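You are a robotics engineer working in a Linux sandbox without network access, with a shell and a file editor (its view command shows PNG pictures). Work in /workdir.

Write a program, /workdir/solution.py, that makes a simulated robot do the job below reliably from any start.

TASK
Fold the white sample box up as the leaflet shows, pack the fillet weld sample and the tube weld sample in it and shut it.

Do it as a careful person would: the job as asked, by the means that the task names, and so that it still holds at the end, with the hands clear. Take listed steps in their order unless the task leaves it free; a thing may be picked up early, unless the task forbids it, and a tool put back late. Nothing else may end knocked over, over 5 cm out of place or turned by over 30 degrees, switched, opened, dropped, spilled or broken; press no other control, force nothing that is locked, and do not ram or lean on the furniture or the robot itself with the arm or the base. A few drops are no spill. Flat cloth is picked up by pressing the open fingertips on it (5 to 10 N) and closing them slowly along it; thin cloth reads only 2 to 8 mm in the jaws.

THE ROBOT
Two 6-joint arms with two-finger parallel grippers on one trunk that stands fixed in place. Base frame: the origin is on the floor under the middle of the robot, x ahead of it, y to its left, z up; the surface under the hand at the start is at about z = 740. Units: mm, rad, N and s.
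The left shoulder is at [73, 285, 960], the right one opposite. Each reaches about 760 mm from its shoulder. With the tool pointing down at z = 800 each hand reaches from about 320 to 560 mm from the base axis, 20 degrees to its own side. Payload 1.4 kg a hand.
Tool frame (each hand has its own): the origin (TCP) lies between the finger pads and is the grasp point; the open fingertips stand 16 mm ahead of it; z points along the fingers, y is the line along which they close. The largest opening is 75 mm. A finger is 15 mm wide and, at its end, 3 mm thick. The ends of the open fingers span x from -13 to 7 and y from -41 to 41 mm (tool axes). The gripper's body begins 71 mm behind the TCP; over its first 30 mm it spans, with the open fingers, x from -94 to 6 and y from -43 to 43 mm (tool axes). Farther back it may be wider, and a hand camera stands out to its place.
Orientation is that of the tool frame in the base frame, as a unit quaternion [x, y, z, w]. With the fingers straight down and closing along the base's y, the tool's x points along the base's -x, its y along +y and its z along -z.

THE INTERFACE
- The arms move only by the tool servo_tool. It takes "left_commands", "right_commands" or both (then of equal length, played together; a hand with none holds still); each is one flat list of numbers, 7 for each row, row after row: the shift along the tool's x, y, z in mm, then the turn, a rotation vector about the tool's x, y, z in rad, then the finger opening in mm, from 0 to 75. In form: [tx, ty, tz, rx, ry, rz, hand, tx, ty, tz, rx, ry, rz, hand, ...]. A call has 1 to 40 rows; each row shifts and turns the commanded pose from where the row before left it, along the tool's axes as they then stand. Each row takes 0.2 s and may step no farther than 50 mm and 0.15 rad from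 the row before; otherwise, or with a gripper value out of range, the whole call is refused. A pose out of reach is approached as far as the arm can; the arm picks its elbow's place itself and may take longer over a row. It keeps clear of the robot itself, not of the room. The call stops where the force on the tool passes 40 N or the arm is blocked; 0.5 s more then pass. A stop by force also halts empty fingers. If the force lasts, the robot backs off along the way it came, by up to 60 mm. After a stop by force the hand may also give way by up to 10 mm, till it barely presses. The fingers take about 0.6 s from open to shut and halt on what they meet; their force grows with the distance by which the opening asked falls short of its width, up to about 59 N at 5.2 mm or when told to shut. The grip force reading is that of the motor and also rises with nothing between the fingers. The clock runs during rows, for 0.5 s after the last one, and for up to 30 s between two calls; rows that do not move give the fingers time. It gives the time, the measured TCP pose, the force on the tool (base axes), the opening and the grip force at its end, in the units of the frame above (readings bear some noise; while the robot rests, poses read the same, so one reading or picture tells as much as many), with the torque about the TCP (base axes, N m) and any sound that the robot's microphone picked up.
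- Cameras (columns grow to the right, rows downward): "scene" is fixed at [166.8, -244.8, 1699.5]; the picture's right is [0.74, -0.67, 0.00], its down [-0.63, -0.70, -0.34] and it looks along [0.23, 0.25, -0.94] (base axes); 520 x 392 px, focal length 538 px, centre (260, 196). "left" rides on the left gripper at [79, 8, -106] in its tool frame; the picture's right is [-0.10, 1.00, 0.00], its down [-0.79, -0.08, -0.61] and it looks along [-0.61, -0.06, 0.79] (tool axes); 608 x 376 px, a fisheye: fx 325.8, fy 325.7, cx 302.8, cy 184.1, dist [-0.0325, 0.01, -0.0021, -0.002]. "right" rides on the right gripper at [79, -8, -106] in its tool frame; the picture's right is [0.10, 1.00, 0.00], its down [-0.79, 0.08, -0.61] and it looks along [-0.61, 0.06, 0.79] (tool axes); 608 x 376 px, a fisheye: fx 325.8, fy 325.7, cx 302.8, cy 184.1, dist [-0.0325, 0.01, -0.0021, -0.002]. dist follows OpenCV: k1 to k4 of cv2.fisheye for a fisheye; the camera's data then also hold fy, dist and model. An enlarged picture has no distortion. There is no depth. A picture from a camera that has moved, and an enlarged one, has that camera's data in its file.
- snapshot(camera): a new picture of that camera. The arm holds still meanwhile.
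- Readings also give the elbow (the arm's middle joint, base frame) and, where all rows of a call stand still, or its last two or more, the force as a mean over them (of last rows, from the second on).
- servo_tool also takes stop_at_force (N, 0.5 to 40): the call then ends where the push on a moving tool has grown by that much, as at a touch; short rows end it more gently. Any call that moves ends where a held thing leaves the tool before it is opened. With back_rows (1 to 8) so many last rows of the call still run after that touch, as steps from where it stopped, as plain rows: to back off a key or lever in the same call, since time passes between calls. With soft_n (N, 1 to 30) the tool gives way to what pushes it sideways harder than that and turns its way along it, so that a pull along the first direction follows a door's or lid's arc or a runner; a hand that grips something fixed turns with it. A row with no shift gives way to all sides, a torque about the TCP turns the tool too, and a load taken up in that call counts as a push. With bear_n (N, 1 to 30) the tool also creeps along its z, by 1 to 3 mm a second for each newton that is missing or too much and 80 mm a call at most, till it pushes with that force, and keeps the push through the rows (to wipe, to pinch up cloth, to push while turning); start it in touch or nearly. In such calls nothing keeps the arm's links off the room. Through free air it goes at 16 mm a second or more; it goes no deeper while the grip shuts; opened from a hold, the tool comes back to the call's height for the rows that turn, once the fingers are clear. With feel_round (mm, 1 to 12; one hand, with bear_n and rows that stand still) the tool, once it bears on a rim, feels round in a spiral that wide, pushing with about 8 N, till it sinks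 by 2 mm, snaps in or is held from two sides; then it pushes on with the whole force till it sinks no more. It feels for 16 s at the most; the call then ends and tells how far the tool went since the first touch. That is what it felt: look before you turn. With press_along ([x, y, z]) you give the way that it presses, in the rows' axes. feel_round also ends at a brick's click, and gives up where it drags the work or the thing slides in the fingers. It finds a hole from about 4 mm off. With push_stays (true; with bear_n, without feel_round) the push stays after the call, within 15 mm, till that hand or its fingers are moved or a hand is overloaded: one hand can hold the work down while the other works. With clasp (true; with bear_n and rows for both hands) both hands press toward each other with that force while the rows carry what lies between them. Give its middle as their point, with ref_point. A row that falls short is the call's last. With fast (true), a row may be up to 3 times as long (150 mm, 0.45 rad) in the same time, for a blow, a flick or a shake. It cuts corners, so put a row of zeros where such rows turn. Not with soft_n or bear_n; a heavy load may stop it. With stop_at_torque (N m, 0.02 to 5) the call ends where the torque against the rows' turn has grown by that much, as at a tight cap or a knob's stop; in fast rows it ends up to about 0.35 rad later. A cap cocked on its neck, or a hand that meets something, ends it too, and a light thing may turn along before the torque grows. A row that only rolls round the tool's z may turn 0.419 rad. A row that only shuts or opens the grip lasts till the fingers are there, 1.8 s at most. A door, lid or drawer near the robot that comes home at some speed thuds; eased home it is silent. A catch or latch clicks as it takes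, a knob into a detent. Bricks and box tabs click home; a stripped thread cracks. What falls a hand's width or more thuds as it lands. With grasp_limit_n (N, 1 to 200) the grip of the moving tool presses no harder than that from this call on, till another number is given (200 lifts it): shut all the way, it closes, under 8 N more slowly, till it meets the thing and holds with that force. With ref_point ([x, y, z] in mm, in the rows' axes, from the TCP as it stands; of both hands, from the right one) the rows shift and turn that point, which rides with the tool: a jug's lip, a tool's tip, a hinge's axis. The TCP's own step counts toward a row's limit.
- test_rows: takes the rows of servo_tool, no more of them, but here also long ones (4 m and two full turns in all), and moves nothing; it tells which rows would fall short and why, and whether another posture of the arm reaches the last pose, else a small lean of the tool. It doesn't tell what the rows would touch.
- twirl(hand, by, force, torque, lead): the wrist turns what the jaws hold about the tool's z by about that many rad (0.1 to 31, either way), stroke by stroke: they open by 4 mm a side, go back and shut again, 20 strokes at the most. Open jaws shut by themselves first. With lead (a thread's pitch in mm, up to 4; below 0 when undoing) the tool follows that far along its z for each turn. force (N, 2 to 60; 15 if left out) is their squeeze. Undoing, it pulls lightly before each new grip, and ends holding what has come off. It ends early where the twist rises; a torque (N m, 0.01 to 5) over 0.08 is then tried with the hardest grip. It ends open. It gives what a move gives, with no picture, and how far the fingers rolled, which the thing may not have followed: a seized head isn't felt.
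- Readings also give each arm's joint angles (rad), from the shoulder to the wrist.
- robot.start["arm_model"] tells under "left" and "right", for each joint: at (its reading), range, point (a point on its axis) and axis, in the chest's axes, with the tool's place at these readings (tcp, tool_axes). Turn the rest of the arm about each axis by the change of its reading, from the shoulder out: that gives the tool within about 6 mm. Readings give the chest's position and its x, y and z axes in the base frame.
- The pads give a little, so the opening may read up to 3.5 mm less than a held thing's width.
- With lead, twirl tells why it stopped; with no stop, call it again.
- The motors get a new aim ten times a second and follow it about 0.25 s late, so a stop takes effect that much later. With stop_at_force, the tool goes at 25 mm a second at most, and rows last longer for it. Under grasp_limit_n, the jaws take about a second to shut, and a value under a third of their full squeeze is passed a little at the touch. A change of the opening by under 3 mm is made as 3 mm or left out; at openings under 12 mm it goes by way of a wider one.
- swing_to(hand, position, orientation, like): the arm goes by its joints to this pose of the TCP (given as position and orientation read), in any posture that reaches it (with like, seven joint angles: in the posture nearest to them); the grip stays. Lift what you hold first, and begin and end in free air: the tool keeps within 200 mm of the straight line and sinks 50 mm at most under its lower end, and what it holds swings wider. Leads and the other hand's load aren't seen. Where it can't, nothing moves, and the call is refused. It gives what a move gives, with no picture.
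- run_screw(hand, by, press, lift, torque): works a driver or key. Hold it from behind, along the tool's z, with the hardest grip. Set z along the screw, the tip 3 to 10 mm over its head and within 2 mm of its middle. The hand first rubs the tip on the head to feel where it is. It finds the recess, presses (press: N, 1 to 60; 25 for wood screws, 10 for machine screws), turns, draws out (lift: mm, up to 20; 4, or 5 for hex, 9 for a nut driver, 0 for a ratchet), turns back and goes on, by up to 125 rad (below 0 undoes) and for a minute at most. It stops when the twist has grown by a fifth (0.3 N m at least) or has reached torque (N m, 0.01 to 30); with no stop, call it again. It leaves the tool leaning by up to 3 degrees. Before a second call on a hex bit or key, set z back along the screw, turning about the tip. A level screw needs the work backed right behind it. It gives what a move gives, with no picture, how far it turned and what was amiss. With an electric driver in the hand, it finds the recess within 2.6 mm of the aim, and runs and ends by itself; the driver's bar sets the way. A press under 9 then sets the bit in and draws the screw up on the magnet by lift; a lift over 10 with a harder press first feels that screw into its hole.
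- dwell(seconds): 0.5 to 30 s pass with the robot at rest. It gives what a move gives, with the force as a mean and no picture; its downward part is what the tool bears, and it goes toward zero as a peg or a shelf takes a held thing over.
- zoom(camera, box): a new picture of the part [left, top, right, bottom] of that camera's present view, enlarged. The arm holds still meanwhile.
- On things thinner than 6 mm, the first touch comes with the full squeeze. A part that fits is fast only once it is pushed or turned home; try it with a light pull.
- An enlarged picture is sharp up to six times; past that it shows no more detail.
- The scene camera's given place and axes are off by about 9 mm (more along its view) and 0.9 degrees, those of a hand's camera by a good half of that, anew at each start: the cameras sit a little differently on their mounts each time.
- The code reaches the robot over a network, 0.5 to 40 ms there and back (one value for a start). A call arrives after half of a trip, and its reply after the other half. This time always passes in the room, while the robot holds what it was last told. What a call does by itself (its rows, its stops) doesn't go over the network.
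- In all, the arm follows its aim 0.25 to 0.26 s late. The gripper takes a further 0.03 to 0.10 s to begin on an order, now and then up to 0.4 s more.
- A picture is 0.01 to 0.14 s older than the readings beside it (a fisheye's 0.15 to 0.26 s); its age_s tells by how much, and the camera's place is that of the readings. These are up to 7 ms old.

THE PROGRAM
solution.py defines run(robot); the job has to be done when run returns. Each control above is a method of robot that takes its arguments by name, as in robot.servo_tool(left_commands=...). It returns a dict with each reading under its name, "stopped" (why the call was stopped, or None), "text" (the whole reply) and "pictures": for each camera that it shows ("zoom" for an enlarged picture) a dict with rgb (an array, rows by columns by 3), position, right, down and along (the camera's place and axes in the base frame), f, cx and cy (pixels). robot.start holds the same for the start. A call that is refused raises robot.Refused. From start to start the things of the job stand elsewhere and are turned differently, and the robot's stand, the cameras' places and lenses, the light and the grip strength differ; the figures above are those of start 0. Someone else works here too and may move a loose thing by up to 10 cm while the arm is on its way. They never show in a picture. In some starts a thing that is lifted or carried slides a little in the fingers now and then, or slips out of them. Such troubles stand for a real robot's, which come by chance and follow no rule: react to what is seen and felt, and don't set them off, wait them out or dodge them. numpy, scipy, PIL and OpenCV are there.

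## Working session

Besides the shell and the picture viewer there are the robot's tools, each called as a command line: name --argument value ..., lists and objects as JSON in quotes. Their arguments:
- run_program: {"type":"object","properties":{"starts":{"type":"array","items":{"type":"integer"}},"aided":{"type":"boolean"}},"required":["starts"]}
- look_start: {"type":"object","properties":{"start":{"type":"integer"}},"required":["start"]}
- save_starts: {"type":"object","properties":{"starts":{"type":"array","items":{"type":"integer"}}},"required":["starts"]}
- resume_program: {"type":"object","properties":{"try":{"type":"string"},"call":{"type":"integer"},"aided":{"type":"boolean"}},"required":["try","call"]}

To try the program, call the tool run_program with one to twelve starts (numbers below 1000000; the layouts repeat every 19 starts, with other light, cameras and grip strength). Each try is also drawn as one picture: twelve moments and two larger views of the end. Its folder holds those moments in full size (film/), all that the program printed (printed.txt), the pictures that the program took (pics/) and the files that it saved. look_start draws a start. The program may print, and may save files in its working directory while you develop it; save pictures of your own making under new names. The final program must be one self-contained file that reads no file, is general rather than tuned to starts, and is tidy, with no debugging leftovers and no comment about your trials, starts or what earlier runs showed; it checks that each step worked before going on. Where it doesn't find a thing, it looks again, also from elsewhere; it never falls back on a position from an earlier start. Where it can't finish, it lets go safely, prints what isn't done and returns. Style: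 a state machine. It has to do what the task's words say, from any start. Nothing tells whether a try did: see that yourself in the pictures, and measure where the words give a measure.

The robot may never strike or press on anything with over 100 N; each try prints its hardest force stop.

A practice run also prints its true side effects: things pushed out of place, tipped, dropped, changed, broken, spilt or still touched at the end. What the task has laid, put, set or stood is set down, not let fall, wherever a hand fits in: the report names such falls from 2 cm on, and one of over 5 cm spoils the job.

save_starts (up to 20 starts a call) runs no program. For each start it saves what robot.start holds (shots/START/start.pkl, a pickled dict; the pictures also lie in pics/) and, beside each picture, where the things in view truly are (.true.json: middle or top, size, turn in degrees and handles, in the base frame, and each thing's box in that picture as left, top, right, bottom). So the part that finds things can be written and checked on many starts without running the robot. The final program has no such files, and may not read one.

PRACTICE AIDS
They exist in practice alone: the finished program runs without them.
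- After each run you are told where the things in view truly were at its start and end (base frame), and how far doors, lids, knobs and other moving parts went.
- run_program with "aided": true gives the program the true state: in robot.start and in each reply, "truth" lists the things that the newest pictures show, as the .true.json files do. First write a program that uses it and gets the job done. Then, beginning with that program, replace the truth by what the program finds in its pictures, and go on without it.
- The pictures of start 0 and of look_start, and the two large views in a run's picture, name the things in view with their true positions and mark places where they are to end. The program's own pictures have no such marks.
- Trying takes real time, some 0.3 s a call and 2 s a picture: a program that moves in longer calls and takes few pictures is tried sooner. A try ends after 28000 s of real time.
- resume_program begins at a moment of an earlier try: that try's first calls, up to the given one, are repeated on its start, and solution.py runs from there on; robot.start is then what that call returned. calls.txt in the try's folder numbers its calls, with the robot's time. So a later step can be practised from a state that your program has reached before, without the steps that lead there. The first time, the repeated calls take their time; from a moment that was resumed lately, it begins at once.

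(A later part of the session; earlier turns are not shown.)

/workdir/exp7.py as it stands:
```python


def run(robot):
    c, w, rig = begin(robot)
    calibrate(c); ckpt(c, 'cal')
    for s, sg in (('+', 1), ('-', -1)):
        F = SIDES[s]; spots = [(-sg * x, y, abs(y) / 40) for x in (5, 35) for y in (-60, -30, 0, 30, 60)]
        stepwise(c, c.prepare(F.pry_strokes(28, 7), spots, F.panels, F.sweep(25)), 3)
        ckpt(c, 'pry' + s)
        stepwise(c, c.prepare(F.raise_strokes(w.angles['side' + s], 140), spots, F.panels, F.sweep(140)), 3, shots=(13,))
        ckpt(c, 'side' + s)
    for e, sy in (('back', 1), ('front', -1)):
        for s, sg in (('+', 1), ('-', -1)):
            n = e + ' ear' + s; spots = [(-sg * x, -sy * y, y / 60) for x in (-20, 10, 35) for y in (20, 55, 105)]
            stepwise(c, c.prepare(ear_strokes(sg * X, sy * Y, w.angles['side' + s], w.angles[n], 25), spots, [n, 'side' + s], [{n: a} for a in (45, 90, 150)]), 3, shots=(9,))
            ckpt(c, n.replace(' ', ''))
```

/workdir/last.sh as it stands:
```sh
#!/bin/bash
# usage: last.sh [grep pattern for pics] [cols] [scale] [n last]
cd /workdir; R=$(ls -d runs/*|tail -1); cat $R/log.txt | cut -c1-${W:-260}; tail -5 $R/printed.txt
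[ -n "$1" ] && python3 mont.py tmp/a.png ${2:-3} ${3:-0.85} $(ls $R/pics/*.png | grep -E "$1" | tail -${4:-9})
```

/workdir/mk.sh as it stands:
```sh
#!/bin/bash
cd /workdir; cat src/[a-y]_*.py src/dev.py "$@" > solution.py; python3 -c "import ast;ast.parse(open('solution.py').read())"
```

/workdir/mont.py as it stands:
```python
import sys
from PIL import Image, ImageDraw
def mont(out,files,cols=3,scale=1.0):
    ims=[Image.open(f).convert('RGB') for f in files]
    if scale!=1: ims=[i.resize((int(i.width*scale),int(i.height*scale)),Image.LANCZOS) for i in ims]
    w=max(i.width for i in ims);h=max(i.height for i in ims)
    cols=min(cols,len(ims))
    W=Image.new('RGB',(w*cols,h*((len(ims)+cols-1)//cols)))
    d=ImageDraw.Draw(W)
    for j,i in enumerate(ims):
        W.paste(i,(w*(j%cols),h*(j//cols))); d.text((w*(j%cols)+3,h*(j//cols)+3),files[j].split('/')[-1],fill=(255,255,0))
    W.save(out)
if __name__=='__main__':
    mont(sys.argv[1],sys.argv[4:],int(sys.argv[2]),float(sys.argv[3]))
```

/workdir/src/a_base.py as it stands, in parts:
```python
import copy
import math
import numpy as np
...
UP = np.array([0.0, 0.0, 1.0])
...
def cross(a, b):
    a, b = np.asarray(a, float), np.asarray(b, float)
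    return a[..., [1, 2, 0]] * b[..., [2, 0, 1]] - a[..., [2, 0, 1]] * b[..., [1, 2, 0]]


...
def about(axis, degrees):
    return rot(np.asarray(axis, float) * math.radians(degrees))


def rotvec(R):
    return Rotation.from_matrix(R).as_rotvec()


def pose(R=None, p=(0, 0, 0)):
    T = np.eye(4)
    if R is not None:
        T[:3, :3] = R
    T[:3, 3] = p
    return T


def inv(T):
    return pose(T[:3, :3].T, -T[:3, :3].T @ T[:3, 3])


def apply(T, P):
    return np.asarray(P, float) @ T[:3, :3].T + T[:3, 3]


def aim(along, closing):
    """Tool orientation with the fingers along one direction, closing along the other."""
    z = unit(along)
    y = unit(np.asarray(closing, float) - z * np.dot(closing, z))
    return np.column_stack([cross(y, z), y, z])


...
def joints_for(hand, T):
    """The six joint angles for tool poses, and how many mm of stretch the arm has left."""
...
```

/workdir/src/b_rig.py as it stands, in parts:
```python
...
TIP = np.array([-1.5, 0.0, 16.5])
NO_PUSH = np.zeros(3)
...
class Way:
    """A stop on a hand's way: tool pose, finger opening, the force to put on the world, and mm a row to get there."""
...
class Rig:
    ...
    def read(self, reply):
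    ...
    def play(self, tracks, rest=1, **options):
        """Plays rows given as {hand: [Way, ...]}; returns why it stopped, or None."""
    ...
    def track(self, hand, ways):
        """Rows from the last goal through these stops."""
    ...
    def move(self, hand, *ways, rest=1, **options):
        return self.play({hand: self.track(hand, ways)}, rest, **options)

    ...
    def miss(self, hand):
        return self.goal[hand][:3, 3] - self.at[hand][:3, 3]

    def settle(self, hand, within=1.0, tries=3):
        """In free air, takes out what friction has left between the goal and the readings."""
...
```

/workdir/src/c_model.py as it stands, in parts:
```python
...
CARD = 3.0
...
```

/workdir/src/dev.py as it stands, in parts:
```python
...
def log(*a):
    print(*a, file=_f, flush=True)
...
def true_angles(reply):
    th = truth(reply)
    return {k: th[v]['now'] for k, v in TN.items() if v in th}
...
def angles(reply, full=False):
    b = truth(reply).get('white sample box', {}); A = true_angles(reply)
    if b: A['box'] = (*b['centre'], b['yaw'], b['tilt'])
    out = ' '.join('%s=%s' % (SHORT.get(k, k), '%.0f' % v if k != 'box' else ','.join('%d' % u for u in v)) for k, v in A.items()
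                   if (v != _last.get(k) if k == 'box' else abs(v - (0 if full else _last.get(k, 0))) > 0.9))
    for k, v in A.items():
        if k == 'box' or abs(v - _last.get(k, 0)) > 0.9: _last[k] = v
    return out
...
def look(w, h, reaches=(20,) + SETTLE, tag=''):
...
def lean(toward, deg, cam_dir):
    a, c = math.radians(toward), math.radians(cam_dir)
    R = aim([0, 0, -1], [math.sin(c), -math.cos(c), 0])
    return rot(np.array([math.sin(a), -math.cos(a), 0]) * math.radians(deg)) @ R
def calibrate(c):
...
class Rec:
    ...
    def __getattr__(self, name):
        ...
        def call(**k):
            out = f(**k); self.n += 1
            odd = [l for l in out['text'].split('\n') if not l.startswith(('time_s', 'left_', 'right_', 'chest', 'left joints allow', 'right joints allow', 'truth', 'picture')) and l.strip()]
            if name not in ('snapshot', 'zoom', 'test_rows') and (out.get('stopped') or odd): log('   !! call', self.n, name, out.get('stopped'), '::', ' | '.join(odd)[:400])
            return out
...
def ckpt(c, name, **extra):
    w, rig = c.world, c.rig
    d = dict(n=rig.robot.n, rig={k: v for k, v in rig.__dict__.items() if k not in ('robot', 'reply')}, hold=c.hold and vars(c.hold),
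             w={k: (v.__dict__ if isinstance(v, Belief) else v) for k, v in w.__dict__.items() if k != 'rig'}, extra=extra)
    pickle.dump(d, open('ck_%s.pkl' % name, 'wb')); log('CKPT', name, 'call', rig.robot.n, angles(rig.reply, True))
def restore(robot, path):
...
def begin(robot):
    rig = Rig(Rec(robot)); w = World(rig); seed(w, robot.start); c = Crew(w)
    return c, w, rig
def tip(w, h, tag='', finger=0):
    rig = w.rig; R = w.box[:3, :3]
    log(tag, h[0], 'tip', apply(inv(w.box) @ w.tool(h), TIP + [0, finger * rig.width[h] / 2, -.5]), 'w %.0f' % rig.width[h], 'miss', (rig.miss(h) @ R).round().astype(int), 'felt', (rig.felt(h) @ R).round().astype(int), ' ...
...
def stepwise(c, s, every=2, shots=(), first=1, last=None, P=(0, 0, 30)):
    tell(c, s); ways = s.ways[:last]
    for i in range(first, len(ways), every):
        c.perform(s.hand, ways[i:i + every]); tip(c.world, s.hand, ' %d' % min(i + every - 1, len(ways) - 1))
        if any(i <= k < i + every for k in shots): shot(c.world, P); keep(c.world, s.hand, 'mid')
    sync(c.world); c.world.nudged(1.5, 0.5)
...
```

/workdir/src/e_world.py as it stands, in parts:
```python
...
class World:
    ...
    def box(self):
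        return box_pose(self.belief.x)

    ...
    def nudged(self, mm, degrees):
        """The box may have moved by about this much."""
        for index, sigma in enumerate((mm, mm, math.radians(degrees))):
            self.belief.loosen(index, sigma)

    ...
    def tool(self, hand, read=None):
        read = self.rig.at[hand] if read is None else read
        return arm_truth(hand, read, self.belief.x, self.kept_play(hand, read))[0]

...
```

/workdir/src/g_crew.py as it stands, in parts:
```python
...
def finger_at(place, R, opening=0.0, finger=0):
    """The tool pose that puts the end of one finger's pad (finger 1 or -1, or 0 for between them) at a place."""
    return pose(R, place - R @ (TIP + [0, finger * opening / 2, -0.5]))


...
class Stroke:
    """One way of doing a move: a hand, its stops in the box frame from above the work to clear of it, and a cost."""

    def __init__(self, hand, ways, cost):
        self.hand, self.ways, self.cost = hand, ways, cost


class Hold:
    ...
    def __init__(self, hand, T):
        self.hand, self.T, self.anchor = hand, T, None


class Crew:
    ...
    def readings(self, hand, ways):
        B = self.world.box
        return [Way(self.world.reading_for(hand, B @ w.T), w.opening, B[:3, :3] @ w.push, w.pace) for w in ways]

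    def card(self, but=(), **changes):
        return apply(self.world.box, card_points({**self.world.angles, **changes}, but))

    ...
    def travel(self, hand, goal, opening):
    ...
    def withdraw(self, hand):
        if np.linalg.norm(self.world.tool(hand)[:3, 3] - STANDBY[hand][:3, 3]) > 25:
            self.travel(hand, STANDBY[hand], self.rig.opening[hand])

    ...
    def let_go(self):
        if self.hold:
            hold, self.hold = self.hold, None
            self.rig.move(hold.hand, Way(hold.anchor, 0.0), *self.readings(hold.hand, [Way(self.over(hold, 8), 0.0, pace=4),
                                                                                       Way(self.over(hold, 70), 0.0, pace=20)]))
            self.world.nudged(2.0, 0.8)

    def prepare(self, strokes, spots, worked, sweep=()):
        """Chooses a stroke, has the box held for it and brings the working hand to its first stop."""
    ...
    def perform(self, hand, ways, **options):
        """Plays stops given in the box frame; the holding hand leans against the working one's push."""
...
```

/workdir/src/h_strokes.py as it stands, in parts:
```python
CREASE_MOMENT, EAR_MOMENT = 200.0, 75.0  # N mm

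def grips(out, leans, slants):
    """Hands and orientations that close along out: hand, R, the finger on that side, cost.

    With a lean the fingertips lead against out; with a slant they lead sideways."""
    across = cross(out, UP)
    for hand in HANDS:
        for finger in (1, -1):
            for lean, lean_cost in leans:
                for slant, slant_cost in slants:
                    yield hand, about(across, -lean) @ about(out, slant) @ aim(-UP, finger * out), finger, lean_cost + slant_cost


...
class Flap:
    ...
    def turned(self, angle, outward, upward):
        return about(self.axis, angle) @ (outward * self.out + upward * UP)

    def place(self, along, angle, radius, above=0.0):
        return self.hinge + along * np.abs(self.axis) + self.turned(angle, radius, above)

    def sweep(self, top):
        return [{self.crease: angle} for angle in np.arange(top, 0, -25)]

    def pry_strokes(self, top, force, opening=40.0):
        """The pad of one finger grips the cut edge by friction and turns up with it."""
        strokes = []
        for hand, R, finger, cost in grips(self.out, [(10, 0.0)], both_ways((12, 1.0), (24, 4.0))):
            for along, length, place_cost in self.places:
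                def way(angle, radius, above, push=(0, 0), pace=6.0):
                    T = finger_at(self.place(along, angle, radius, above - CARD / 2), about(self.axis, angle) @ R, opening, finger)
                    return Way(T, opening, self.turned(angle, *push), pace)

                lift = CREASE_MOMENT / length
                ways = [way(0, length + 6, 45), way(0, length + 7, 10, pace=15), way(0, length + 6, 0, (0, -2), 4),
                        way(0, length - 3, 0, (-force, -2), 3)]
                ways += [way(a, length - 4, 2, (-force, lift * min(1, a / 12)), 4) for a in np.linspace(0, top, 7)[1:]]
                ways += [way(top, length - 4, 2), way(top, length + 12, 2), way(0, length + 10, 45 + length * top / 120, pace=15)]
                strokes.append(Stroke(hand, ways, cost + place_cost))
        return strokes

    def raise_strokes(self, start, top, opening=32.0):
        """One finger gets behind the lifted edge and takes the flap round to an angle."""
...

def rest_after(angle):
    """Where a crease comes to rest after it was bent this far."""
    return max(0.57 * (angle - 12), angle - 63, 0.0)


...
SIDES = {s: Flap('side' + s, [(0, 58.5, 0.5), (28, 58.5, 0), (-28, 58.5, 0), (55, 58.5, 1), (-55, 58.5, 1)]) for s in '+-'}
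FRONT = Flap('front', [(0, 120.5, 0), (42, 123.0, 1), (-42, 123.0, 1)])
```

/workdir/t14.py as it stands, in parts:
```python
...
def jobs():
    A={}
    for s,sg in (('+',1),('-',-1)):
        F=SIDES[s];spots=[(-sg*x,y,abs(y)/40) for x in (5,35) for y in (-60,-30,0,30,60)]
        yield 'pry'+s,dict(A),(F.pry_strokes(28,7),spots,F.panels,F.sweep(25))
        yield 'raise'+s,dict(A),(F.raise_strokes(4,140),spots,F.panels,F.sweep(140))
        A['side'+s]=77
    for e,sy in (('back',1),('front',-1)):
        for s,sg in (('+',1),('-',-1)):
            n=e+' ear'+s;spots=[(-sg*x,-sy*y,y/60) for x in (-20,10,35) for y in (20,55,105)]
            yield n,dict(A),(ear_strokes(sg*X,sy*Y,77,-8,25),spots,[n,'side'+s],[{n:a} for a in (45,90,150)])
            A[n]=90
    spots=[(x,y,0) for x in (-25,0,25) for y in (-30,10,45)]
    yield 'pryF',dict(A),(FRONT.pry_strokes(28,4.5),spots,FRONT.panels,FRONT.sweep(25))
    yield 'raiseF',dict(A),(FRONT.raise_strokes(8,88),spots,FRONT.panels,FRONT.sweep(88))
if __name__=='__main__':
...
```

resume_program --try "017_start1" --call 49 --aided true

```text
start 1: the program ran to its end; ended at 137 s after 24 calls; force stops 1, the hardest at 42 N; side effects: sample box is still touched; picture: runs/019_start1/film.png
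truly, at the start (base frame, mm): white sample box middle [375.0, 14.0, 741.0], turned 35.0 degrees; fillet weld sample middle [452.0, -250.0, 749.0], turned 143.0 degrees; white sample box inside top [374.0, 16.0, 743.0], turned 35.0 degrees; tube weld sample middle [317.0, -239.0, 751.0], turned -115.0 degrees; white sample box left back ear middle [227.0, 41.0, 741.0], turned to 0.0 degrees (shut 90.0, open 0.0); white sample box back wall middle [311.0, 105.0, 741.0], turned to -0.0 degrees (shut 90.0, open 0.0); white sample box left side middle [289.0, -47.0, 741.0], turned to -0.0 degrees (shut 90.0, open 0.0); white sample box left lid wing middle [171.0, 139.0, 741.0], turned to 0.0 degrees (shut 90.0, open 0.0); white sample box lid middle [249.0, 191.0, 741.0], turned to 0.0 degrees (shut 90.0, open 0.0); white sample box right back ear middle [398.0, 163.0, 741.0], turned to 0.0 degrees (shut 90.0, open 0.0); white sample box left front ear middle [351.0, -134.0, 741.0], turned to -0.0 degrees (shut 90.0, open 0.0); white sample box right side middle [461.0, 76.0, 741.0], turned to -0.0 degrees (shut 90.0, open 0.0); white sample box front wall middle [439.0, -76.0, 741.0], turned to -0.0 degrees (shut 90.0, open 0.0); white sample box right lid wing middle [324.0, 248.0, 741.0], turned to 0.0 degrees (shut 90.0, open 0.0); white sample box wall top middle [458.0, -102.0, 741.0], turned to -0.0 degrees (shut 90.0, open 0.0); white sample box inner wall middle [476.0, -128.0, 741.0], turned to -0.0 degrees (shut 90.0, open 0.0)
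truly, at the end (base frame, mm): white sample box middle [380.0, 20.0, 741.0], turned 37.0 degrees; white sample box inside top [379.0, 21.0, 743.0], turned 37.0 degrees; white sample box left side middle [296.0, -44.0, 742.0], turned to 0.5 degrees (shut 90.0, open 0.0); white sample box right side middle [464.0, 84.0, 742.0], turned to 0.1 degrees (shut 90.0, open 0.0); white sample box left front ear middle [361.0, -129.0, 742.0], turned to 0.0 degrees (shut 90.0, open 0.0); white sample box back wall middle [312.0, 108.0, 741.0], turned to 0.0 degrees (shut 90.0, open 0.0); white sample box front wall middle [447.0, -68.0, 742.0], turned to 0.0 degrees (shut 90.0, open 0.0); white sample box right back ear middle [398.0, 170.0, 742.0], turned to 0.1 degrees (shut 90.0, open 0.0); white sample box left back ear middle [231.0, 42.0, 742.0], turned to 0.0 degrees (shut 90.0, open 0.0); white sample box right front ear middle [529.0, -1.0, 742.0], turned to 0.0 degrees (shut 90.0, open 0.0); white sample box wall top middle [467.0, -94.0, 742.0], turned to -0.0 degrees (shut 90.0, open 0.0); white sample box inner wall middle [486.0, -119.0, 742.0], turned to -0.0 degrees (shut 90.0, open 0.0); white sample box lid middle [248.0, 192.0, 742.0], turned to -0.0 degrees (shut 90.0, open 0.0); white sample box right lid wing middle [321.0, 252.0, 742.0], turned to 0.0 degrees (shut 90.0, open 0.0); white sample box left lid wing middle [171.0, 137.0, 742.0], turned to 0.0 degrees (shut 90.0, open 0.0); leaflet middle [710.0, 13.0, 873.0], turned -97.0 degrees
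truly, parts that move: white sample box left back ear turns from 90 (shut) to 0 (open) degrees: 0 at the start, 0 to 0 on the way, 0 at the end; white sample box back wall turns from 90 (shut) to 0 (open) degrees: -0 at the start, -0 to -0 on the way, 0 at the end; white sample box left side turns from 90 (shut) to 0 (open) degrees: -0 at the start, -0.1 to 0.9 on the way, 0.5 at the end; white sample box left lid wing turns from 90 (shut) to 0 (open) degrees: 0 at the start, 0 to 0 on the way, 0 at the end; white sample box lid turns from 90 (shut) to 0 (open) degrees: 0 at the start, 0 to 0 on the way, -0 at the end; white sample box right back ear turns from 90 (shut) to 0 (open) degrees: 0 at the start, 0 to 0.1 on the way, 0.1 at the end; white sample box left front ear turns from 90 (shut) to 0 (open) degrees: -0 at the start, -0 to -0 on the way, 0 at the end; white sample box right side turns from 90 (shut) to 0 (open) degrees: -0 at the start, -0 to 0.1 on the way, 0.1 at the end
```

```bash
cd /workdir; W=130 ./last.sh
```

```text
  look 51 right  share 0.89 seen 233 moved [-0.1 -0.1 -0.1] boxerr [1.  2.9 0.1]
load 10 0 r tip [-131.   -22.1    1.6] w 41 miss [-1  2 -2] felt [11  1 -4] | box=373,15,741,36,0
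   !! call 53 servo_tool stopped in row 5 (right hand): the arm was blocked (hand on something outside); the commanded pose is now
the right hand was stopped at its work: stopped in row 5 (right hand): the arm was blocked (hand on something outside); the comman
   !! call 54 servo_tool None :: stops so far: 1
  look 55 right  share 0.88 seen 193 moved [-0.4  0.6 -0.1] boxerr [1.3 2.5 0.1]
   !! call 56 servo_tool None :: stops so far: 1
load 2 0 r tip [-131.   -23.     1.8] w 41 miss [-1  3 -2] felt [11  1 -5] | 
   !! call 57 servo_tool None :: stops so far: 1
 up r tip [-12.  -21.1  57.3] w 40 miss [-111    1  -50] felt [ 0  0 -1] | box=374,15,741,36,0
   !! call 58 servo_tool None :: stops so far: 1
    F 9.5 angle 0.9 F [-2.6 -0.2 -0.3] z 47.3
   !! call 59 servo_tool None :: stops so far: 1
   !! call 60 servo_tool None :: stops so far: 1
  look 61 right  share 0.86 seen 225 moved [ 0.2 -0.4 -0. ] boxerr [0.3 1.8 0.1]
   !! call 62 servo_tool stopped in row 15 (right hand): the force on the tool passed its limit at 42 N (the readings are from aft
the right hand was stopped at its work: stopped in row 15 (right hand): the force on the tool passed its limit at 42 N (the readin
   !! call 63 servo_tool None :: stops so far: 2, the hardest at 42 N
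  look 64 right  share 0.89 seen 207 moved [-0.8  0.4 -0.9] boxerr [0.6 2.  0.2]
   !! call 65 servo_tool None :: stops so far: 2, the hardest at 42 N
load 10 22 r tip [-131.5  -21.8    4.9] w 41 miss [-1  1 -5] felt [12  0 -7] | 
   !! call 66 servo_tool stopped in row 5 (right hand): the arm was blocked (hand on something outside); the commanded pose is now
the right hand was stopped at its work: stopped in row 5 (right hand): the arm was blocked (hand on something outside); the comman
   !! call 67 servo_tool None :: stops so far: 3, the hardest at 42 N
  look 68 right  share 0.61 seen 191 moved [ 0.1 -1.  -0.5] boxerr [-4.6 -2.5 -0.7]
   !! call 69 servo_tool None :: stops so far: 3, the hardest at 42 N
load 10 -15 r tip [-124.7  -21.6    1.2] w 41 miss [-7  2 -2] felt [10  1 -5] | box=380,20,741,37,0
   !! call 70 servo_tool stopped in row 5 (right hand): the arm was blocked (hand on something outside); the commanded pose is now
the right hand was stopped at its work: stopped in row 5 (right hand): the arm was blocked (hand on something outside); the comman
   !! call 71 servo_tool None :: stops so far: 4, the hardest at 42 N
  look 72 right  share 0.45 seen 219 moved [-0.3 -1.2 -1. ] boxerr [-5.8 -2.2 -0.6]
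   !! call 73 servo_tool None :: right hand out of reach, approached as far as the arm can: row 2 (row 2: the arm would meet the r
the right hand was stopped at its work: out of reach
```

```bash
cd /workdir; grep -h "call 53" runs/019_start1/log.txt | cut -c1-600; sed -i "s/'left joints allow', 'right joints allow', 'truth', 'picture'))/'left joints allow', 'right joints allow', 'truth', 'picture', 'stops so far'))/" src/dev.py; cat > exp8.py <<'E'


def run(robot):
    c, w, rig = restore(robot, '017/pry-')
    F = SIDES['-']; h = 'right'; L = 58.5
    for lean_, slant in ((10, 0), (2, 0), (18, 0), (26, 0), (10, 22), (18, 22), (2, 22)):
        R, finger = [(R, f) for hh, R, f, _ in grips(F.out, [(lean_, 0)], [(slant, 0)]) if hh == h and R[1, 0] > 0][0]
        def way(angle, radius, above, push=(0, 0), pace=4.0):
            return Way(finger_at(F.place(-35, angle, radius, above - 1.5), R, 40, finger), 40, F.turned(angle, *push), pace)
        def st():
            p = apply(inv(w.box) @ w.tool(h), TIP + [0, finger * 20, -.5])
            return true_angles(rig.reply).get('side-', -9), p[2], p[0]
        try:
            c.perform(h, [way(0, L + 7, 40, pace=20)]); w.nudged(1, .3); look(w, h)
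            c.perform(h, [way(0, L + 7, 10, pace=15), way(0, L + 5, 0, (0, -1.5)), way(0, L, 0, (-2, -0.5)), way(0, L - 1, 0, (-3, -1)), way(0, L - 1, 0, (-3, -3)), way(0, L - 3, 0, (-7.5, -3))]); tip(w, h, 'load %d %d' % (lean_, slant), finger)
            out = []
            for a, f, t in [(0, 7.5, -1), (0, 7.5, 0.5), (3, 7.5, 1), (6, 7.5, 2), (9, 7.5, 2.6), (12, 7.5, 3.2), (12, 6.5, 3.2), (12, 5.5, 3.2), (12, 4.5, 3.2), (12, 3.5, 3.2), (12, 2.5, 3.2)]:
                c.perform(h, [way(a, L - 3, 2, (-f, t))])
                ang, z, x = st(); out.append('%d/%.1f: %.1f z%.1f' % (a, f, ang, z - L * math.sin(math.radians(ang))))
                if x > -120: break
            log('   ', ' | '.join(out))
            c.perform(h, [way(12, L - 3, 25, pace=15)])
        except Trouble as e: log(e); break
E
./mk.sh exp8.py
```

```text
   !! call 53 servo_tool stopped in row 5 (right hand): the arm was blocked (hand on something outside); the commanded pose is now the measured one :: stops so far: 1 | stopped in row 5 (right hand): the arm was blocked (hand on something outside); the commanded pose is now the measured one
```

resume_program --try "017_start1" --call 49 --aided true

```text
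start 1: the program ran to its end; ended at 133 s after 29 calls; force stops 0; side effects: sample box is still touched; picture: runs/020_start1/film.png
truly, at the start (base frame, mm): white sample box middle [375.0, 14.0, 741.0], turned 35.0 degrees; fillet weld sample middle [452.0, -250.0, 749.0], turned 143.0 degrees; white sample box inside top [374.0, 16.0, 743.0], turned 35.0 degrees; tube weld sample middle [317.0, -239.0, 751.0], turned -115.0 degrees; white sample box left back ear middle [227.0, 41.0, 741.0], turned to 0.0 degrees (shut 90.0, open 0.0); white sample box back wall middle [311.0, 105.0, 741.0], turned to -0.0 degrees (shut 90.0, open 0.0); white sample box left side middle [289.0, -47.0, 741.0], turned to -0.0 degrees (shut 90.0, open 0.0); white sample box left lid wing middle [171.0, 139.0, 741.0], turned to 0.0 degrees (shut 90.0, open 0.0); white sample box lid middle [249.0, 191.0, 741.0], turned to 0.0 degrees (shut 90.0, open 0.0); white sample box right back ear middle [398.0, 163.0, 741.0], turned to 0.0 degrees (shut 90.0, open 0.0); white sample box left front ear middle [351.0, -134.0, 741.0], turned to -0.0 degrees (shut 90.0, open 0.0); white sample box right side middle [461.0, 76.0, 741.0], turned to -0.0 degrees (shut 90.0, open 0.0); white sample box front wall middle [439.0, -76.0, 741.0], turned to -0.0 degrees (shut 90.0, open 0.0); white sample box right lid wing middle [324.0, 248.0, 741.0], turned to 0.0 degrees (shut 90.0, open 0.0); white sample box wall top middle [458.0, -102.0, 741.0], turned to -0.0 degrees (shut 90.0, open 0.0); white sample box inner wall middle [476.0, -128.0, 741.0], turned to -0.0 degrees (shut 90.0, open 0.0)
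truly, at the end (base frame, mm): white sample box middle [374.0, 15.0, 742.0], turned 36.0 degrees; white sample box inside top [373.0, 16.0, 743.0], turned 36.0 degrees; white sample box left side middle [289.0, -48.0, 742.0], turned to 0.1 degrees (shut 90.0, open 0.0); white sample box right side middle [459.0, 78.0, 742.0], turned to 0.0 degrees (shut 90.0, open 0.0); white sample box left front ear middle [353.0, -134.0, 742.0], turned to 0.0 degrees (shut 90.0, open 0.0); white sample box back wall middle [308.0, 104.0, 742.0], turned to 0.0 degrees (shut 90.0, open 0.0); white sample box front wall middle [439.0, -74.0, 742.0], turned to 0.0 degrees (shut 90.0, open 0.0); white sample box right back ear middle [395.0, 164.0, 742.0], turned to 0.1 degrees (shut 90.0, open 0.0); white sample box right front ear middle [522.0, -9.0, 742.0], turned to 0.0 degrees (shut 90.0, open 0.0); white sample box left back ear middle [225.0, 39.0, 742.0], turned to 0.0 degrees (shut 90.0, open 0.0); white sample box wall top middle [459.0, -100.0, 742.0], turned to -0.0 degrees (shut 90.0, open 0.0); white sample box inner wall middle [478.0, -126.0, 742.0], turned to -0.0 degrees (shut 90.0, open 0.0); white sample box lid middle [245.0, 189.0, 742.0], turned to -0.0 degrees (shut 90.0, open 0.0); white sample box right lid wing middle [319.0, 248.0, 742.0], turned to 0.0 degrees (shut 90.0, open 0.0); white sample box left lid wing middle [167.0, 135.0, 742.0], turned to 0.0 degrees (shut 90.0, open 0.0); leaflet middle [710.0, 13.0, 873.0], turned -97.0 degrees
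truly, parts that move: white sample box left back ear turns from 90 (shut) to 0 (open) degrees: 0 at the start, 0 to 0 on the way, 0 at the end; white sample box back wall turns from 90 (shut) to 0 (open) degrees: -0 at the start, -0 to -0 on the way, 0 at the end; white sample box left side turns from 90 (shut) to 0 (open) degrees: -0 at the start, -0 to 12.9 on the way, 0.1 at the end; white sample box left lid wing turns from 90 (shut) to 0 (open) degrees: 0 at the start, 0 to 0 on the way, 0 at the end; white sample box lid turns from 90 (shut) to 0 (open) degrees: 0 at the start, 0 to 0 on the way, -0 at the end; white sample box right back ear turns from 90 (shut) to 0 (open) degrees: 0 at the start, 0 to 0.1 on the way, 0.1 at the end; white sample box left front ear turns from 90 (shut) to 0 (open) degrees: -0 at the start, -0 to -0 on the way, 0 at the end; white sample box right side turns from 90 (shut) to 0 (open) degrees: -0 at the start, -0 to -0 on the way, 0 at the end
```

```bash
cd /workdir; W=330 ./last.sh | grep -v look
```

```text
load 10 0 r tip [-132.4  -35.4    1.3] w 41 miss [ 0  0 -1] felt [ 7  0 -3] | box=373,14,741,36,0
    0/7.5: 0.0 z2.0 | 0/7.5: 0.4 z2.1 | 3/7.5: 2.7 z1.9 | 6/7.5: 5.1 z2.0 | 9/7.5: 8.6 z2.2 | 12/7.5: 11.2 z2.0 | 12/6.5: 11.8 z2.1 | 12/5.5: 12.9 z2.2 | 12/4.5: 0.0 z33.7
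load 2 0 r tip [-132.3  -35.5    2.5] w 40 miss [ 0  0 -3] felt [ 8  0 -4] | box=373,15,741,36,0
    0/7.5: 0.3 z3.2 | 0/7.5: 0.4 z3.2 | 3/7.5: 1.7 z3.3 | 6/7.5: 1.2 z33.2
load 18 0 r tip [-132.5  -35.9    1.7] w 41 miss [ 0  1 -2] felt [ 9  1 -6] | box=374,15,741,36,0
   !! call 78 servo_tool stopped in row 2 (right hand): the arm was blocked (hand on something outside); the commanded pose is now the measured one :: stopped in row 2 (right hand): the arm was blocked (hand on something outside); the commanded pose is now the measured one
the right hand was stopped at its work: stopped in row 2 (right hand): the arm was blocked (hand on something outside); the commanded pose is now the measured one
```

```bash
cd /workdir; cat > exp8.py <<'E'


def run(robot):
    c, w, rig = restore(robot, '017/pry-')
    c.let_go(); c.withdraw('left'); h = 'right'
    for (toward, deg, cam), d in (((0, 0, 150), (0, 0, -1)), ((60, 40, 240), (0, 0, -1)), ((60, 40, 150), (0, 0, -1)), ((0, 0, 150), (.55, 0, -1)), ((0, 0, 150), (0, -.55, -1)), ((0, 0, 150), (-.55, 0, -1))):
        T = finger_at(np.array([-20., -40, 3]), lean(toward, deg, cam)); up = pose(p=(0, 0, 40)) @ T
        c.travel(h, w.box @ up, 0.0)
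        rig.move(h, *c.readings(h, [Way(T, 0.0, -3 * UP, 8)])); A = rig.at[h].copy(); last = ''
        for f in range(8, 38, 2):
            push = w.box[:3, :3] @ (np.array(d, float) * f)
            rows = rig.track(h, [Way(A, 0.0, push)]); stop = rig.play({h: rows}, rest=4)
            if stop: log('   STOP at', f, stop[:70]); break
            e = inv(rig.at[h]) @ rig.cmd[h]
            last = 'f %d pos %.0f rot %.1f joints %s F %s slid %.0f' % (f, np.linalg.norm(e[:3, 3]), np.degrees(np.linalg.norm(rotvec(e[:3, :3]))), np.degrees(joints_for(h, rig.cmd[h])[0] - joints_for(h, rig.at[h])[0]), rig.force[h], np.linalg.norm(rig.miss(h)))
        log(toward, deg, cam, d, last)
        rig.move(h, Way(A, 0.0), *c.readings(h, [Way(up, 0.0)])); rig.settle(h)
E
./mk.sh exp8.py
```

```text
(no output)
```

resume_program --try "017_start1" --call 49 --aided true

```text
start 1: the program ran to its end; ended at 310 s after 121 calls; force stops 0; side effects: none; picture: runs/021_start1/film.png
truly, at the start (base frame, mm): white sample box middle [375.0, 14.0, 741.0], turned 35.0 degrees; fillet weld sample middle [452.0, -250.0, 749.0], turned 143.0 degrees; white sample box inside top [374.0, 16.0, 743.0], turned 35.0 degrees; tube weld sample middle [317.0, -239.0, 751.0], turned -115.0 degrees; white sample box left back ear middle [227.0, 41.0, 741.0], turned to 0.0 degrees (shut 90.0, open 0.0); white sample box back wall middle [311.0, 105.0, 741.0], turned to -0.0 degrees (shut 90.0, open 0.0); white sample box left side middle [289.0, -47.0, 741.0], turned to -0.0 degrees (shut 90.0, open 0.0); white sample box left lid wing middle [171.0, 139.0, 741.0], turned to 0.0 degrees (shut 90.0, open 0.0); white sample box lid middle [249.0, 191.0, 741.0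], turned to 0.0 degrees (shut 90.0, open 0.0); white sample box right back ear middle [398.0, 163.0, 741.0], turned to 0.0 degrees (shut 90.0, open 0.0); white sample box left front ear middle [351.0, -134.0, 741.0], turned to -0.0 degrees (shut 90.0, open 0.0); white sample box right side middle [461.0, 76.0, 741.0], turned to -0.0 degrees (shut 90.0, open 0.0); white sample box front wall middle [439.0, -76.0, 741.0], turned to -0.0 degrees (shut 90.0, open 0.0); white sample box right lid wing middle [324.0, 248.0, 741.0], turned to 0.0 degrees (shut 90.0, open 0.0); white sample box wall top middle [458.0, -102.0, 741.0], turned to -0.0 degrees (shut 90.0, open 0.0); white sample box inner wall middle [476.0, -128.0, 741.0], turned to -0.0 degrees (shut 90.0, open 0.0)
truly, at the end (base frame, mm): white sample box middle [351.0, 12.0, 742.0], turned 45.0 degrees; fillet weld sample middle [452.0, -254.0, 749.0], turned 148.0 degrees; white sample box inside top [350.0, 13.0, 743.0], turned 45.0 degrees; tube weld sample middle [300.0, -267.0, 751.0], turned -69.0 degrees; white sample box front wall middle [430.0, -66.0, 742.0], turned to 0.0 degrees (shut 90.0, open 0.0); white sample box wall top middle [453.0, -89.0, 742.0], turned to -0.0 degrees (shut 90.0, open 0.0); white sample box left side middle [277.0, -63.0, 742.0], turned to 0.0 degrees (shut 90.0, open 0.0); white sample box left front ear middle [353.0, -139.0, 742.0], turned to 0.0 degrees (shut 90.0, open 0.0); white sample box right side middle [426.0, 87.0, 742.0], turned to 0.4 degrees (shut 90.0, open 0.0); white sample box inner wall middle [476.0, -111.0, 742.0], turned to 0.0 degrees (shut 90.0, open 0.0); white sample box right front ear middle [502.0, 11.0, 742.0], turned to -0.0 degrees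 (shut 90.0, open 0.0); white sample box back wall middle [273.0, 90.0, 742.0], turned to -0.0 degrees (shut 90.0, open 0.0); white sample box left back ear middle [201.0, 13.0, 742.0], turned to 0.0 degrees (shut 90.0, open 0.0); white sample box right back ear middle [349.0, 163.0, 742.0], turned to 0.0 degrees (shut 90.0, open 0.0); white sample box right lid wing middle [262.0, 234.0, 742.0], turned to 0.0 degrees (shut 90.0, open 0.0); white sample box lid middle [198.0, 164.0, 741.0], turned to 0.0 degrees (shut 90.0, open 0.0)
truly, parts that move: white sample box left back ear turns from 90 (shut) to 0 (open) degrees: 0 at the start, 0 to 0 on the way, 0 at the end; white sample box back wall turns from 90 (shut) to 0 (open) degrees: -0 at the start, -0 to -0 on the way, -0 at the end; white sample box left side turns from 90 (shut) to 0 (open) degrees: -0 at the start, -0 to -0 on the way, 0 at the end; white sample box left lid wing turns from 90 (shut) to 0 (open) degrees: 0 at the start, 0 to 0 on the way, 0 at the end; white sample box lid turns from 90 (shut) to 0 (open) degrees: 0 at the start, 0 to 0 on the way, 0 at the end; white sample box right back ear turns from 90 (shut) to 0 (open) degrees: 0 at the start, 0 to 0.1 on the way, 0 at the end; white sample box left front ear turns from 90 (shut) to 0 (open) degrees: -0 at the start, -0 to -0 on the way, 0 at the end; white sample box right side turns from 90 (shut) to 0 (open) degrees: -0 at the start, -0 to 0.4 on the way, 0.4 at the end
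```

```bash
cd /workdir; W=200 ./last.sh | grep -v -e look -e '!!'
```

```text
0 0 150 (0, 0, -1) f 36 pos 91 rot 7.1 joints [ 0.1  9.6  4.2 -7.4  3.1 -0.2] F [-1.  -2.  31.9] slid 10
60 40 240 (0, 0, -1) f 36 pos 142 rot 27.3 joints [-0.2  8.8  4.9 10.2 13.4 -0.1] F [ 1.3  1.8 29.9] slid 13
60 40 150 (0, 0, -1) f 36 pos 133 rot 26.7 joints [-0.2  8.6  3.8  2.3 23.  -4.7] F [ 0.7  0.6 29.2] slid 12
0 0 150 (0.55, 0, -1) f 36 pos 39 rot 3.2 joints [-0.1  4.   0.5 -1.7  1.7  0.3] F [-4.6 -4.6 10.3] slid 144
0 0 150 (0, -0.55, -1) f 36 pos 105 rot 15.9 joints [-3.9  9.3  3.7 -6.  14.  -2.4] F [-6.5 11.2 30.5] slid 44
0 0 150 (-0.55, 0, -1) f 36 pos 44 rot 4.1 joints [ 0.4  5.8  2.  -4.4  1.9 -0.2] F [ 4.5  3.  19.9] slid 166
```

```bash
cd /workdir; cat > exp8.py <<'E'


def run(robot):
    c, w, rig = restore(robot, '017/pry-')
    F = SIDES['-']; h = 'right'; L = 58.5; out = F.out; across = cross(out, UP)
    finger = [f for hh, R, f, _ in grips(F.out, [(0, 0)], [(0, 0)]) if hh == h and R[1, 0] > 0][0]
    R0 = aim(-UP, finger * out)
    for sg, lam, f0, roll, psi in ((1, 10, 4.5, 18, 9), (-1, 10, 4.5, 18, 9), (1, 10, 3, 18, 9), (1, 14, 4.5, 18, 9), (1, 7, 4.5, 18, 9), (1, 10, 6, 18, 9), (1, 10, 4.5, 12, 7), (1, 10, 4.5, 0, 0)):
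        def way(angle, radius, above, push=(0, 0), s=0, yaw=psi, l=lam, corner=1, pace=4.0):
            R = about(UP, -sg * yaw) @ about(across, -l) @ about(out, -sg * s) @ R0
            x = 7.5 * corner * sg * np.sign(R0[:, 0] @ across)
            return Way(finger_at(F.place(-35, angle, radius, above - 1.5) - x * R[:, 0], R, 40, finger), 40, F.turned(angle, *push), pace)
        def st():
            p = apply(inv(w.box) @ w.tool(h), TIP + [0, finger * 20, -.5])
            return true_angles(rig.reply).get('side-', -9), p[2], p[0]
        try:
            c.perform(h, [way(0, L + 7, 40, pace=20)]); w.nudged(1, .3); look(w, h)
            c.perform(h, [way(0, L + 7, 10, pace=15), way(0, L + 5, 0, (0, -1)), way(0, L, 0, (-2, -0.5)), way(0, L - 1, 0, (-2.5, -1)), way(0, L - 1, 0, (-2.5, -2.5)), way(0, L - 2, 0, (-f0, -2))]); tip(w, h, 'load %s' % ((sg, lam, f0, roll, psi),), finger)
            res = []
            seq = [way(3, L - 2, 1, (-f0, 0), roll / 2), way(6, L - 2, 1, (-f0, 1), roll), way(6, L - 2, 1, (-f0, 1), roll, -3), way(6, L - 3, 1, (-f0, 1), roll, -3, 14)]
            seq += [way(12, L - 3, 1, (-f, 3.2), roll, -3, 14) for f in (6, 4.5, 3.5, 2.5, 1.5, 0.5)]
            for q in seq:
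                c.perform(h, [q]); ang, z, x = st(); res.append('%.1f z%.1f' % (ang, z - L * math.sin(math.radians(ang))))
                if x > -120 or (ang < 2 and len(res) > 3): break
            log('   ', ' | '.join(res))
            c.perform(h, [way(12, L + 5, 25, pace=15)])
        except Trouble as e: log(e); tip(w, h, 'stop', finger); break
E
./mk.sh exp8.py
```

```text
(no output)
```

resume_program --try "017_start1" --call 49 --aided true

```text
start 1: the program ran to its end; ended at 215 s after 101 calls; force stops 0; side effects: sample box is still touched; picture: runs/022_start1/film.png
truly, at the start (base frame, mm): white sample box middle [375.0, 14.0, 741.0], turned 35.0 degrees; fillet weld sample middle [452.0, -250.0, 749.0], turned 143.0 degrees; white sample box inside top [374.0, 16.0, 743.0], turned 35.0 degrees; tube weld sample middle [317.0, -239.0, 751.0], turned -115.0 degrees; white sample box left back ear middle [227.0, 41.0, 741.0], turned to 0.0 degrees (shut 90.0, open 0.0); white sample box back wall middle [311.0, 105.0, 741.0], turned to -0.0 degrees (shut 90.0, open 0.0); white sample box left side middle [289.0, -47.0, 741.0], turned to -0.0 degrees (shut 90.0, open 0.0); white sample box left lid wing middle [171.0, 139.0, 741.0], turned to 0.0 degrees (shut 90.0, open 0.0); white sample box lid middle [249.0, 191.0, 741.0], turned to 0.0 degrees (shut 90.0, open 0.0); white sample box right back ear middle [398.0, 163.0, 741.0], turned to 0.0 degrees (shut 90.0, open 0.0); white sample box left front ear middle [351.0, -134.0, 741.0], turned to -0.0 degrees (shut 90.0, open 0.0); white sample box right side middle [461.0, 76.0, 741.0], turned to -0.0 degrees (shut 90.0, open 0.0); white sample box front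 wall middle [439.0, -76.0, 741.0], turned to -0.0 degrees (shut 90.0, open 0.0); white sample box right lid wing middle [324.0, 248.0, 741.0], turned to 0.0 degrees (shut 90.0, open 0.0); white sample box wall top middle [458.0, -102.0, 741.0], turned to -0.0 degrees (shut 90.0, open 0.0); white sample box inner wall middle [476.0, -128.0, 741.0], turned to -0.0 degrees (shut 90.0, open 0.0)
truly, at the end (base frame, mm): white sample box middle [375.0, 16.0, 741.0], turned 37.0 degrees; fillet weld sample middle [452.0, -250.0, 749.0], turned 143.0 degrees; white sample box inside top [374.0, 17.0, 743.0], turned 37.0 degrees; tube weld sample middle [317.0, -239.0, 751.0], turned -115.0 degrees; white sample box left side middle [291.0, -48.0, 742.0], turned to 0.0 degrees (shut 90.0, open 0.0); white sample box right side middle [459.0, 80.0, 742.0], turned to 0.1 degrees (shut 90.0, open 0.0); white sample box left front ear middle [356.0, -133.0, 742.0], turned to 0.0 degrees (shut 90.0, open 0.0); white sample box back wall middle [308.0, 104.0, 741.0], turned to 0.0 degrees (shut 90.0, open 0.0); white sample box front wall middle [442.0, -72.0, 742.0], turned to 0.0 degrees (shut 90.0, open 0.0); white sample box right back ear middle [394.0, 166.0, 742.0], turned to 0.1 degrees (shut 90.0, open 0.0); white sample box right front ear middle [524.0, -6.0, 742.0], turned to 0.0 degrees (shut 90.0, open 0.0); white sample box wall top middle [462.0, -98.0, 742.0], turned to -0.0 degrees (shut 90.0, open 0.0); white sample box left back ear middle [226.0, 38.0, 742.0], turned to 0.0 degrees (shut 90.0, open 0.0); white sample box inner wall middle [481.0, -123.0, 742.0], turned to -0.0 degrees (shut 90.0, open 0.0); white sample box lid middle [244.0, 188.0, 742.0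], turned to -0.0 degrees (shut 90.0, open 0.0); white sample box right lid wing middle [317.0, 248.0, 742.0], turned to 0.0 degrees (shut 90.0, open 0.0)
truly, parts that move: white sample box left back ear turns from 90 (shut) to 0 (open) degrees: 0 at the start, 0 to 0 on the way, 0 at the end; white sample box back wall turns from 90 (shut) to 0 (open) degrees: -0 at the start, -0 to -0 on the way, 0 at the end; white sample box left side turns from 90 (shut) to 0 (open) degrees: -0 at the start, -0 to 11.9 on the way, 0 at the end; white sample box left lid wing turns from 90 (shut) to 0 (open) degrees: 0 at the start, 0 to 0 on the way, 0 at the end; white sample box lid turns from 90 (shut) to 0 (open) degrees: 0 at the start, 0 to 0 on the way, -0 at the end; white sample box right back ear turns from 90 (shut) to 0 (open) degrees: 0 at the start, 0 to 0.1 on the way, 0.1 at the end; white sample box left front ear turns from 90 (shut) to 0 (open) degrees: -0 at the start, -0 to -0 on the way, 0 at the end; white sample box right side turns from 90 (shut) to 0 (open) degrees: -0 at the start, -0 to 0.1 on the way, 0.1 at the end
```

```bash
cd /workdir; W=200 ./last.sh | grep -v -e look
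```

```text
load (1, 10, 4.5, 18, 9) r tip [-134.6  -42.8    1.3] w 40 miss [ 0  0 -1] felt [ 5  0 -3] | box=374,15,741,36,0
    2.2 z0.2 | 3.8 z-1.1 | 4.8 z-1.1 | 3.9 z-1.0 | 9.7 z-0.7 | 9.9 z-0.5 | 10.5 z-0.8 | 11.9 z-0.5 | 11.8 z-0.4 | 11.6 z0.3
load (-1, 10, 4.5, 18, 9) r tip [-134.3  -28.6    1.5] w 40 miss [ 0  1 -2] felt [ 5  1 -3] | box=374,15,741,37,0
    1.8 z1.5 | 4.0 z1.3 | 3.7 z1.0 | 3.8 z1.5 | 8.8 z1.7 | 9.6 z1.6 | 9.8 z1.6 | 9.9 z1.6 | 10.4 z1.4 | 10.4 z1.4
load (1, 10, 3, 18, 9) r tip [-135.7  -43.3    1.2] w 40 miss [ 1  1 -1] felt [ 4  0 -4] | 
    1.8 z0.2 | 4.7 z-1.0 | 4.8 z-0.8 | 3.7 z-0.6 | 9.2 z-0.5 | 10.1 z-0.4 | 10.2 z-0.5 | 10.3 z-0.4 | 10.5 z-0.1 | 10.5 z0.1
load (1, 14, 4.5, 18, 9) r tip [-133.1  -43.7    3.7] w 40 miss [-1  1 -4] felt [ 6  1 -7] | 
    -0.0 z15.3
load (1, 7, 4.5, 18, 9) r tip [-134.9  -43.2    1.1] w 40 miss [ 1  1 -1] felt [ 5  0 -3] | 
    1.9 z-0.0 | 4.6 z-1.4 | 4.6 z-1.1 | 3.9 z-0.5 | 8.5 z-0.1 | 8.9 z-0.3 | 10.8 z-0.4 | 10.9 z-0.4 | 10.9 z-0.2 | 10.9 z-0.1
load (1, 10, 6, 18, 9) r tip [-134.3  -43.9    1.5] w 40 miss [ 0  1 -2] felt [ 7  1 -5] | box=375,16,741,37,0
    1.8 z0.3 | 3.8 z-1.3 | 4.0 z-1.2 | 3.9 z-1.0 | 9.6 z-1.0 | 11.1 z-0.7 | 11.5 z-0.8 | 11.5 z-0.8 | 11.5 z-0.4 | 11.5 z-0.1
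load (1, 10, 4.5, 12, 7) r tip [-134.7  -43.3    1.3] w 40 miss [ 0  1 -1] felt [ 6  1 -5] | 
    2.5 z0.4 | 4.4 z-0.3 | 4.3 z-0.2 | 4.6 z0.1 | 10.4 z0.5 | 10.5 z0.4 | 10.8 z0.2 | 11.2 z0.2 | 11.2 z0.0 | 10.7 z0.9
load (1, 10, 4.5, 0, 0) r tip [-133.1  -43.7    1. ] w 40 miss [ 0  1 -1] felt [ 5  1 -4] | 
    0.2 z1.7 | 3.8 z1.7 | 4.5 z1.2 | 3.2 z1.7 | 9.1 z2.0 | 9.9 z1.7 | 9.9 z1.9 | 0.0 z26.0
```

```bash
cd /workdir
python3 - <<'E'
s=open('src/h_strokes.py').read()
a=s.index("    def pry_strokes(");b=s.index("def rest_after")
new='''    def lift_strokes(self, top, opening=32.0):
        """Gets one finger under the flat edge and takes the flap round to an angle.

        One corner of the pad lifts the cut edge a little by friction while the finger rocks, so that its other corner
        stays low and can be turned in under the card."""
        strokes = []
        across = cross(self.out, UP)
        for (hand, upright, finger, _), rock, (along, length, cost) in itertools.product(grips(self.out), (1, -1), self.places):
            def way(angle, radius, above, push, pace, yaw=9, lean=7, slant=-3, corner=7.5):
                R = about(UP, -rock * yaw) @ about(across, -lean) @ about(self.out, -rock * slant) @ upright
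                place = self.place(along, angle, radius, above - CARD / 2) - rock * corner * R @ upright.T @ across
                return Way(finger_at(place, R, opening, finger), opening, push, pace)

            def flat(reach, height, inward=0.0, upward=0.0, pace=4.0, **turn):
                return way(0, length + reach, height, self.turned(0, -inward, upward), pace, **turn)

            first = CREASE_MOMENT / length * min(1.0, 7 / length / math.radians(12))
            ways = [flat(6, 45), flat(6, 10, pace=15), flat(5, 0, 0, -1), flat(0, 0, 2, -0.5), flat(-1, 0, 2.5, -1),
                    flat(-1, 0, 2.5, -2.5), flat(-2, 0, 4, -2), flat(-2, 4, 4.5, 0, slant=8), flat(-2, 8, 4.5, first, slant=17),
                    flat(-2, 8, 4.5, first, slant=17, yaw=-3)]
            under = dict(yaw=0, lean=12, slant=15, corner=0)
            ways += self.carry(length, math.degrees(12 / length), top, lambda *stop: way(*stop, **under))
            strokes.append(Stroke(hand, ways, cost, check=11))
        return strokes

    def carry(self, length, start, top, way):
        """The stops that take the flap from one angle up to another with a finger behind it, and ease it back."""
        def radius(angle):
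            return length - np.interp(angle, (0, 45, 90, 140), (3, 13, 16, 21))

        def push(angle):
            along_arc = self.turned(angle, 0, CREASE_MOMENT / radius(angle))
            inward = self.turned(0, -1.2 * CREASE_MOMENT / length, 0.6 * CREASE_MOMENT / length)
            return along_arc + np.interp(angle, (15, 80), (1, 0)) * (inward - along_arc)

        ways = [way(a, radius(a), 0, push(a), 5 if a < 30 else 8) for a in np.linspace(start, top, 2 + int((top - start) / 14))]
        back = rest_after(top) - 14
        ways += [way(a, radius(a) + 2, 0, push(a) * (a - back) / (top - back) * 0.6, 14) for a in np.linspace(top, back, 4)[1:]]
        clear = way(back, length + 8, 0, NO_PUSH, 14)
        return ways + [clear, Way(pose(p=35 * UP) @ clear.T, clear.opening)]


'''
s=s[:a]+new+s[b:]
s=s.replace("def grips(out, leans, slants):","def grips(out, leans=((0, 0.0),), slants=((0, 0.0),)):")
open('src/h_strokes.py','w').write(s)
s=open('src/g_crew.py').read()
s=s.replace('''    def __init__(self, hand, ways, cost):
        self.hand, self.ways, self.cost = hand, ways, cost''','''    def __init__(self, hand, ways, cost, check=None):
        self.hand, self.ways, self.cost, self.check = hand, ways, cost, check''')
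open('src/g_crew.py','w').write(s)
s=open('t14.py').read()
s=s.replace("        yield 'pry'+s,dict(A),(F.pry_strokes(28,7),spots,F.panels,F.sweep(25))\n","").replace("F.raise_strokes(4,140)","F.lift_strokes(140)")
s=s.replace("    yield 'pryF',dict(A),(FRONT.pry_strokes(28,4.5),spots,FRONT.panels,FRONT.sweep(25))\n","").replace("FRONT.raise_strokes(8,88)","FRONT.lift_strokes(88)")
open('t14.py','w').write(s)
s=open('exp7.py').read()
s=s.replace("    c, w, rig = begin(robot)\n    calibrate(c); ckpt(c, 'cal')\n","    c, w, rig = restore(robot, '017/cal')\n")
s=s.replace("        stepwise(c, c.prepare(F.pry_strokes(28, 7), spots, F.panels, F.sweep(25)), 3)\n        ckpt(c, 'pry' + s)\n","").replace("F.raise_strokes(w.angles['side' + s], 140), spots, F.panels, F.sweep(140)), 3, shots=(13,)","F.lift_strokes(140), spots, F.panels, F.sweep(140)), 5, shots=(20,)")
open('exp7.py','w').write(s)
E
sed -i 's/^import math$/import itertools\nimport math/' src/a_base.py; python3 t14.py 375 14 35;  ./mk.sh exp7.py
```

```text
raise+ 7 l z[ -1   1 -10] x[ 2 10  1] hold [-35.   0.] z[  3   0 -10] 0.9s
raise- 7 r z[  1  -1 -10] x[ 2 10 -1] hold [35. 30.] z[  2  -3 -10] 2.5s
back ear+ 7 l z[  0  -3 -10] x[ 0 10 -3] hold [-35. -55.] z[  0   0 -10] 1.9s
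back ear- 10 l z[ -2   0 -10] x[ 0 10  0] hold [  10. -105.] z[  0   3 -10] 1.5s
front ear+ 12 r z[  2   0 -10] x[  0 -10   0] hold [ 20. 105.] z[  0  -3 -10] 1.3s
front ear- 8 r z[ 0  5 -9] x[0 9 5] hold [-20.  20.] z[  0   0 -10] 1.3s
raiseF 12 r z[ -1   1 -10] x[-10  -2   1] hold [25. 10.] z[  0   0 -10] 0.5s
```

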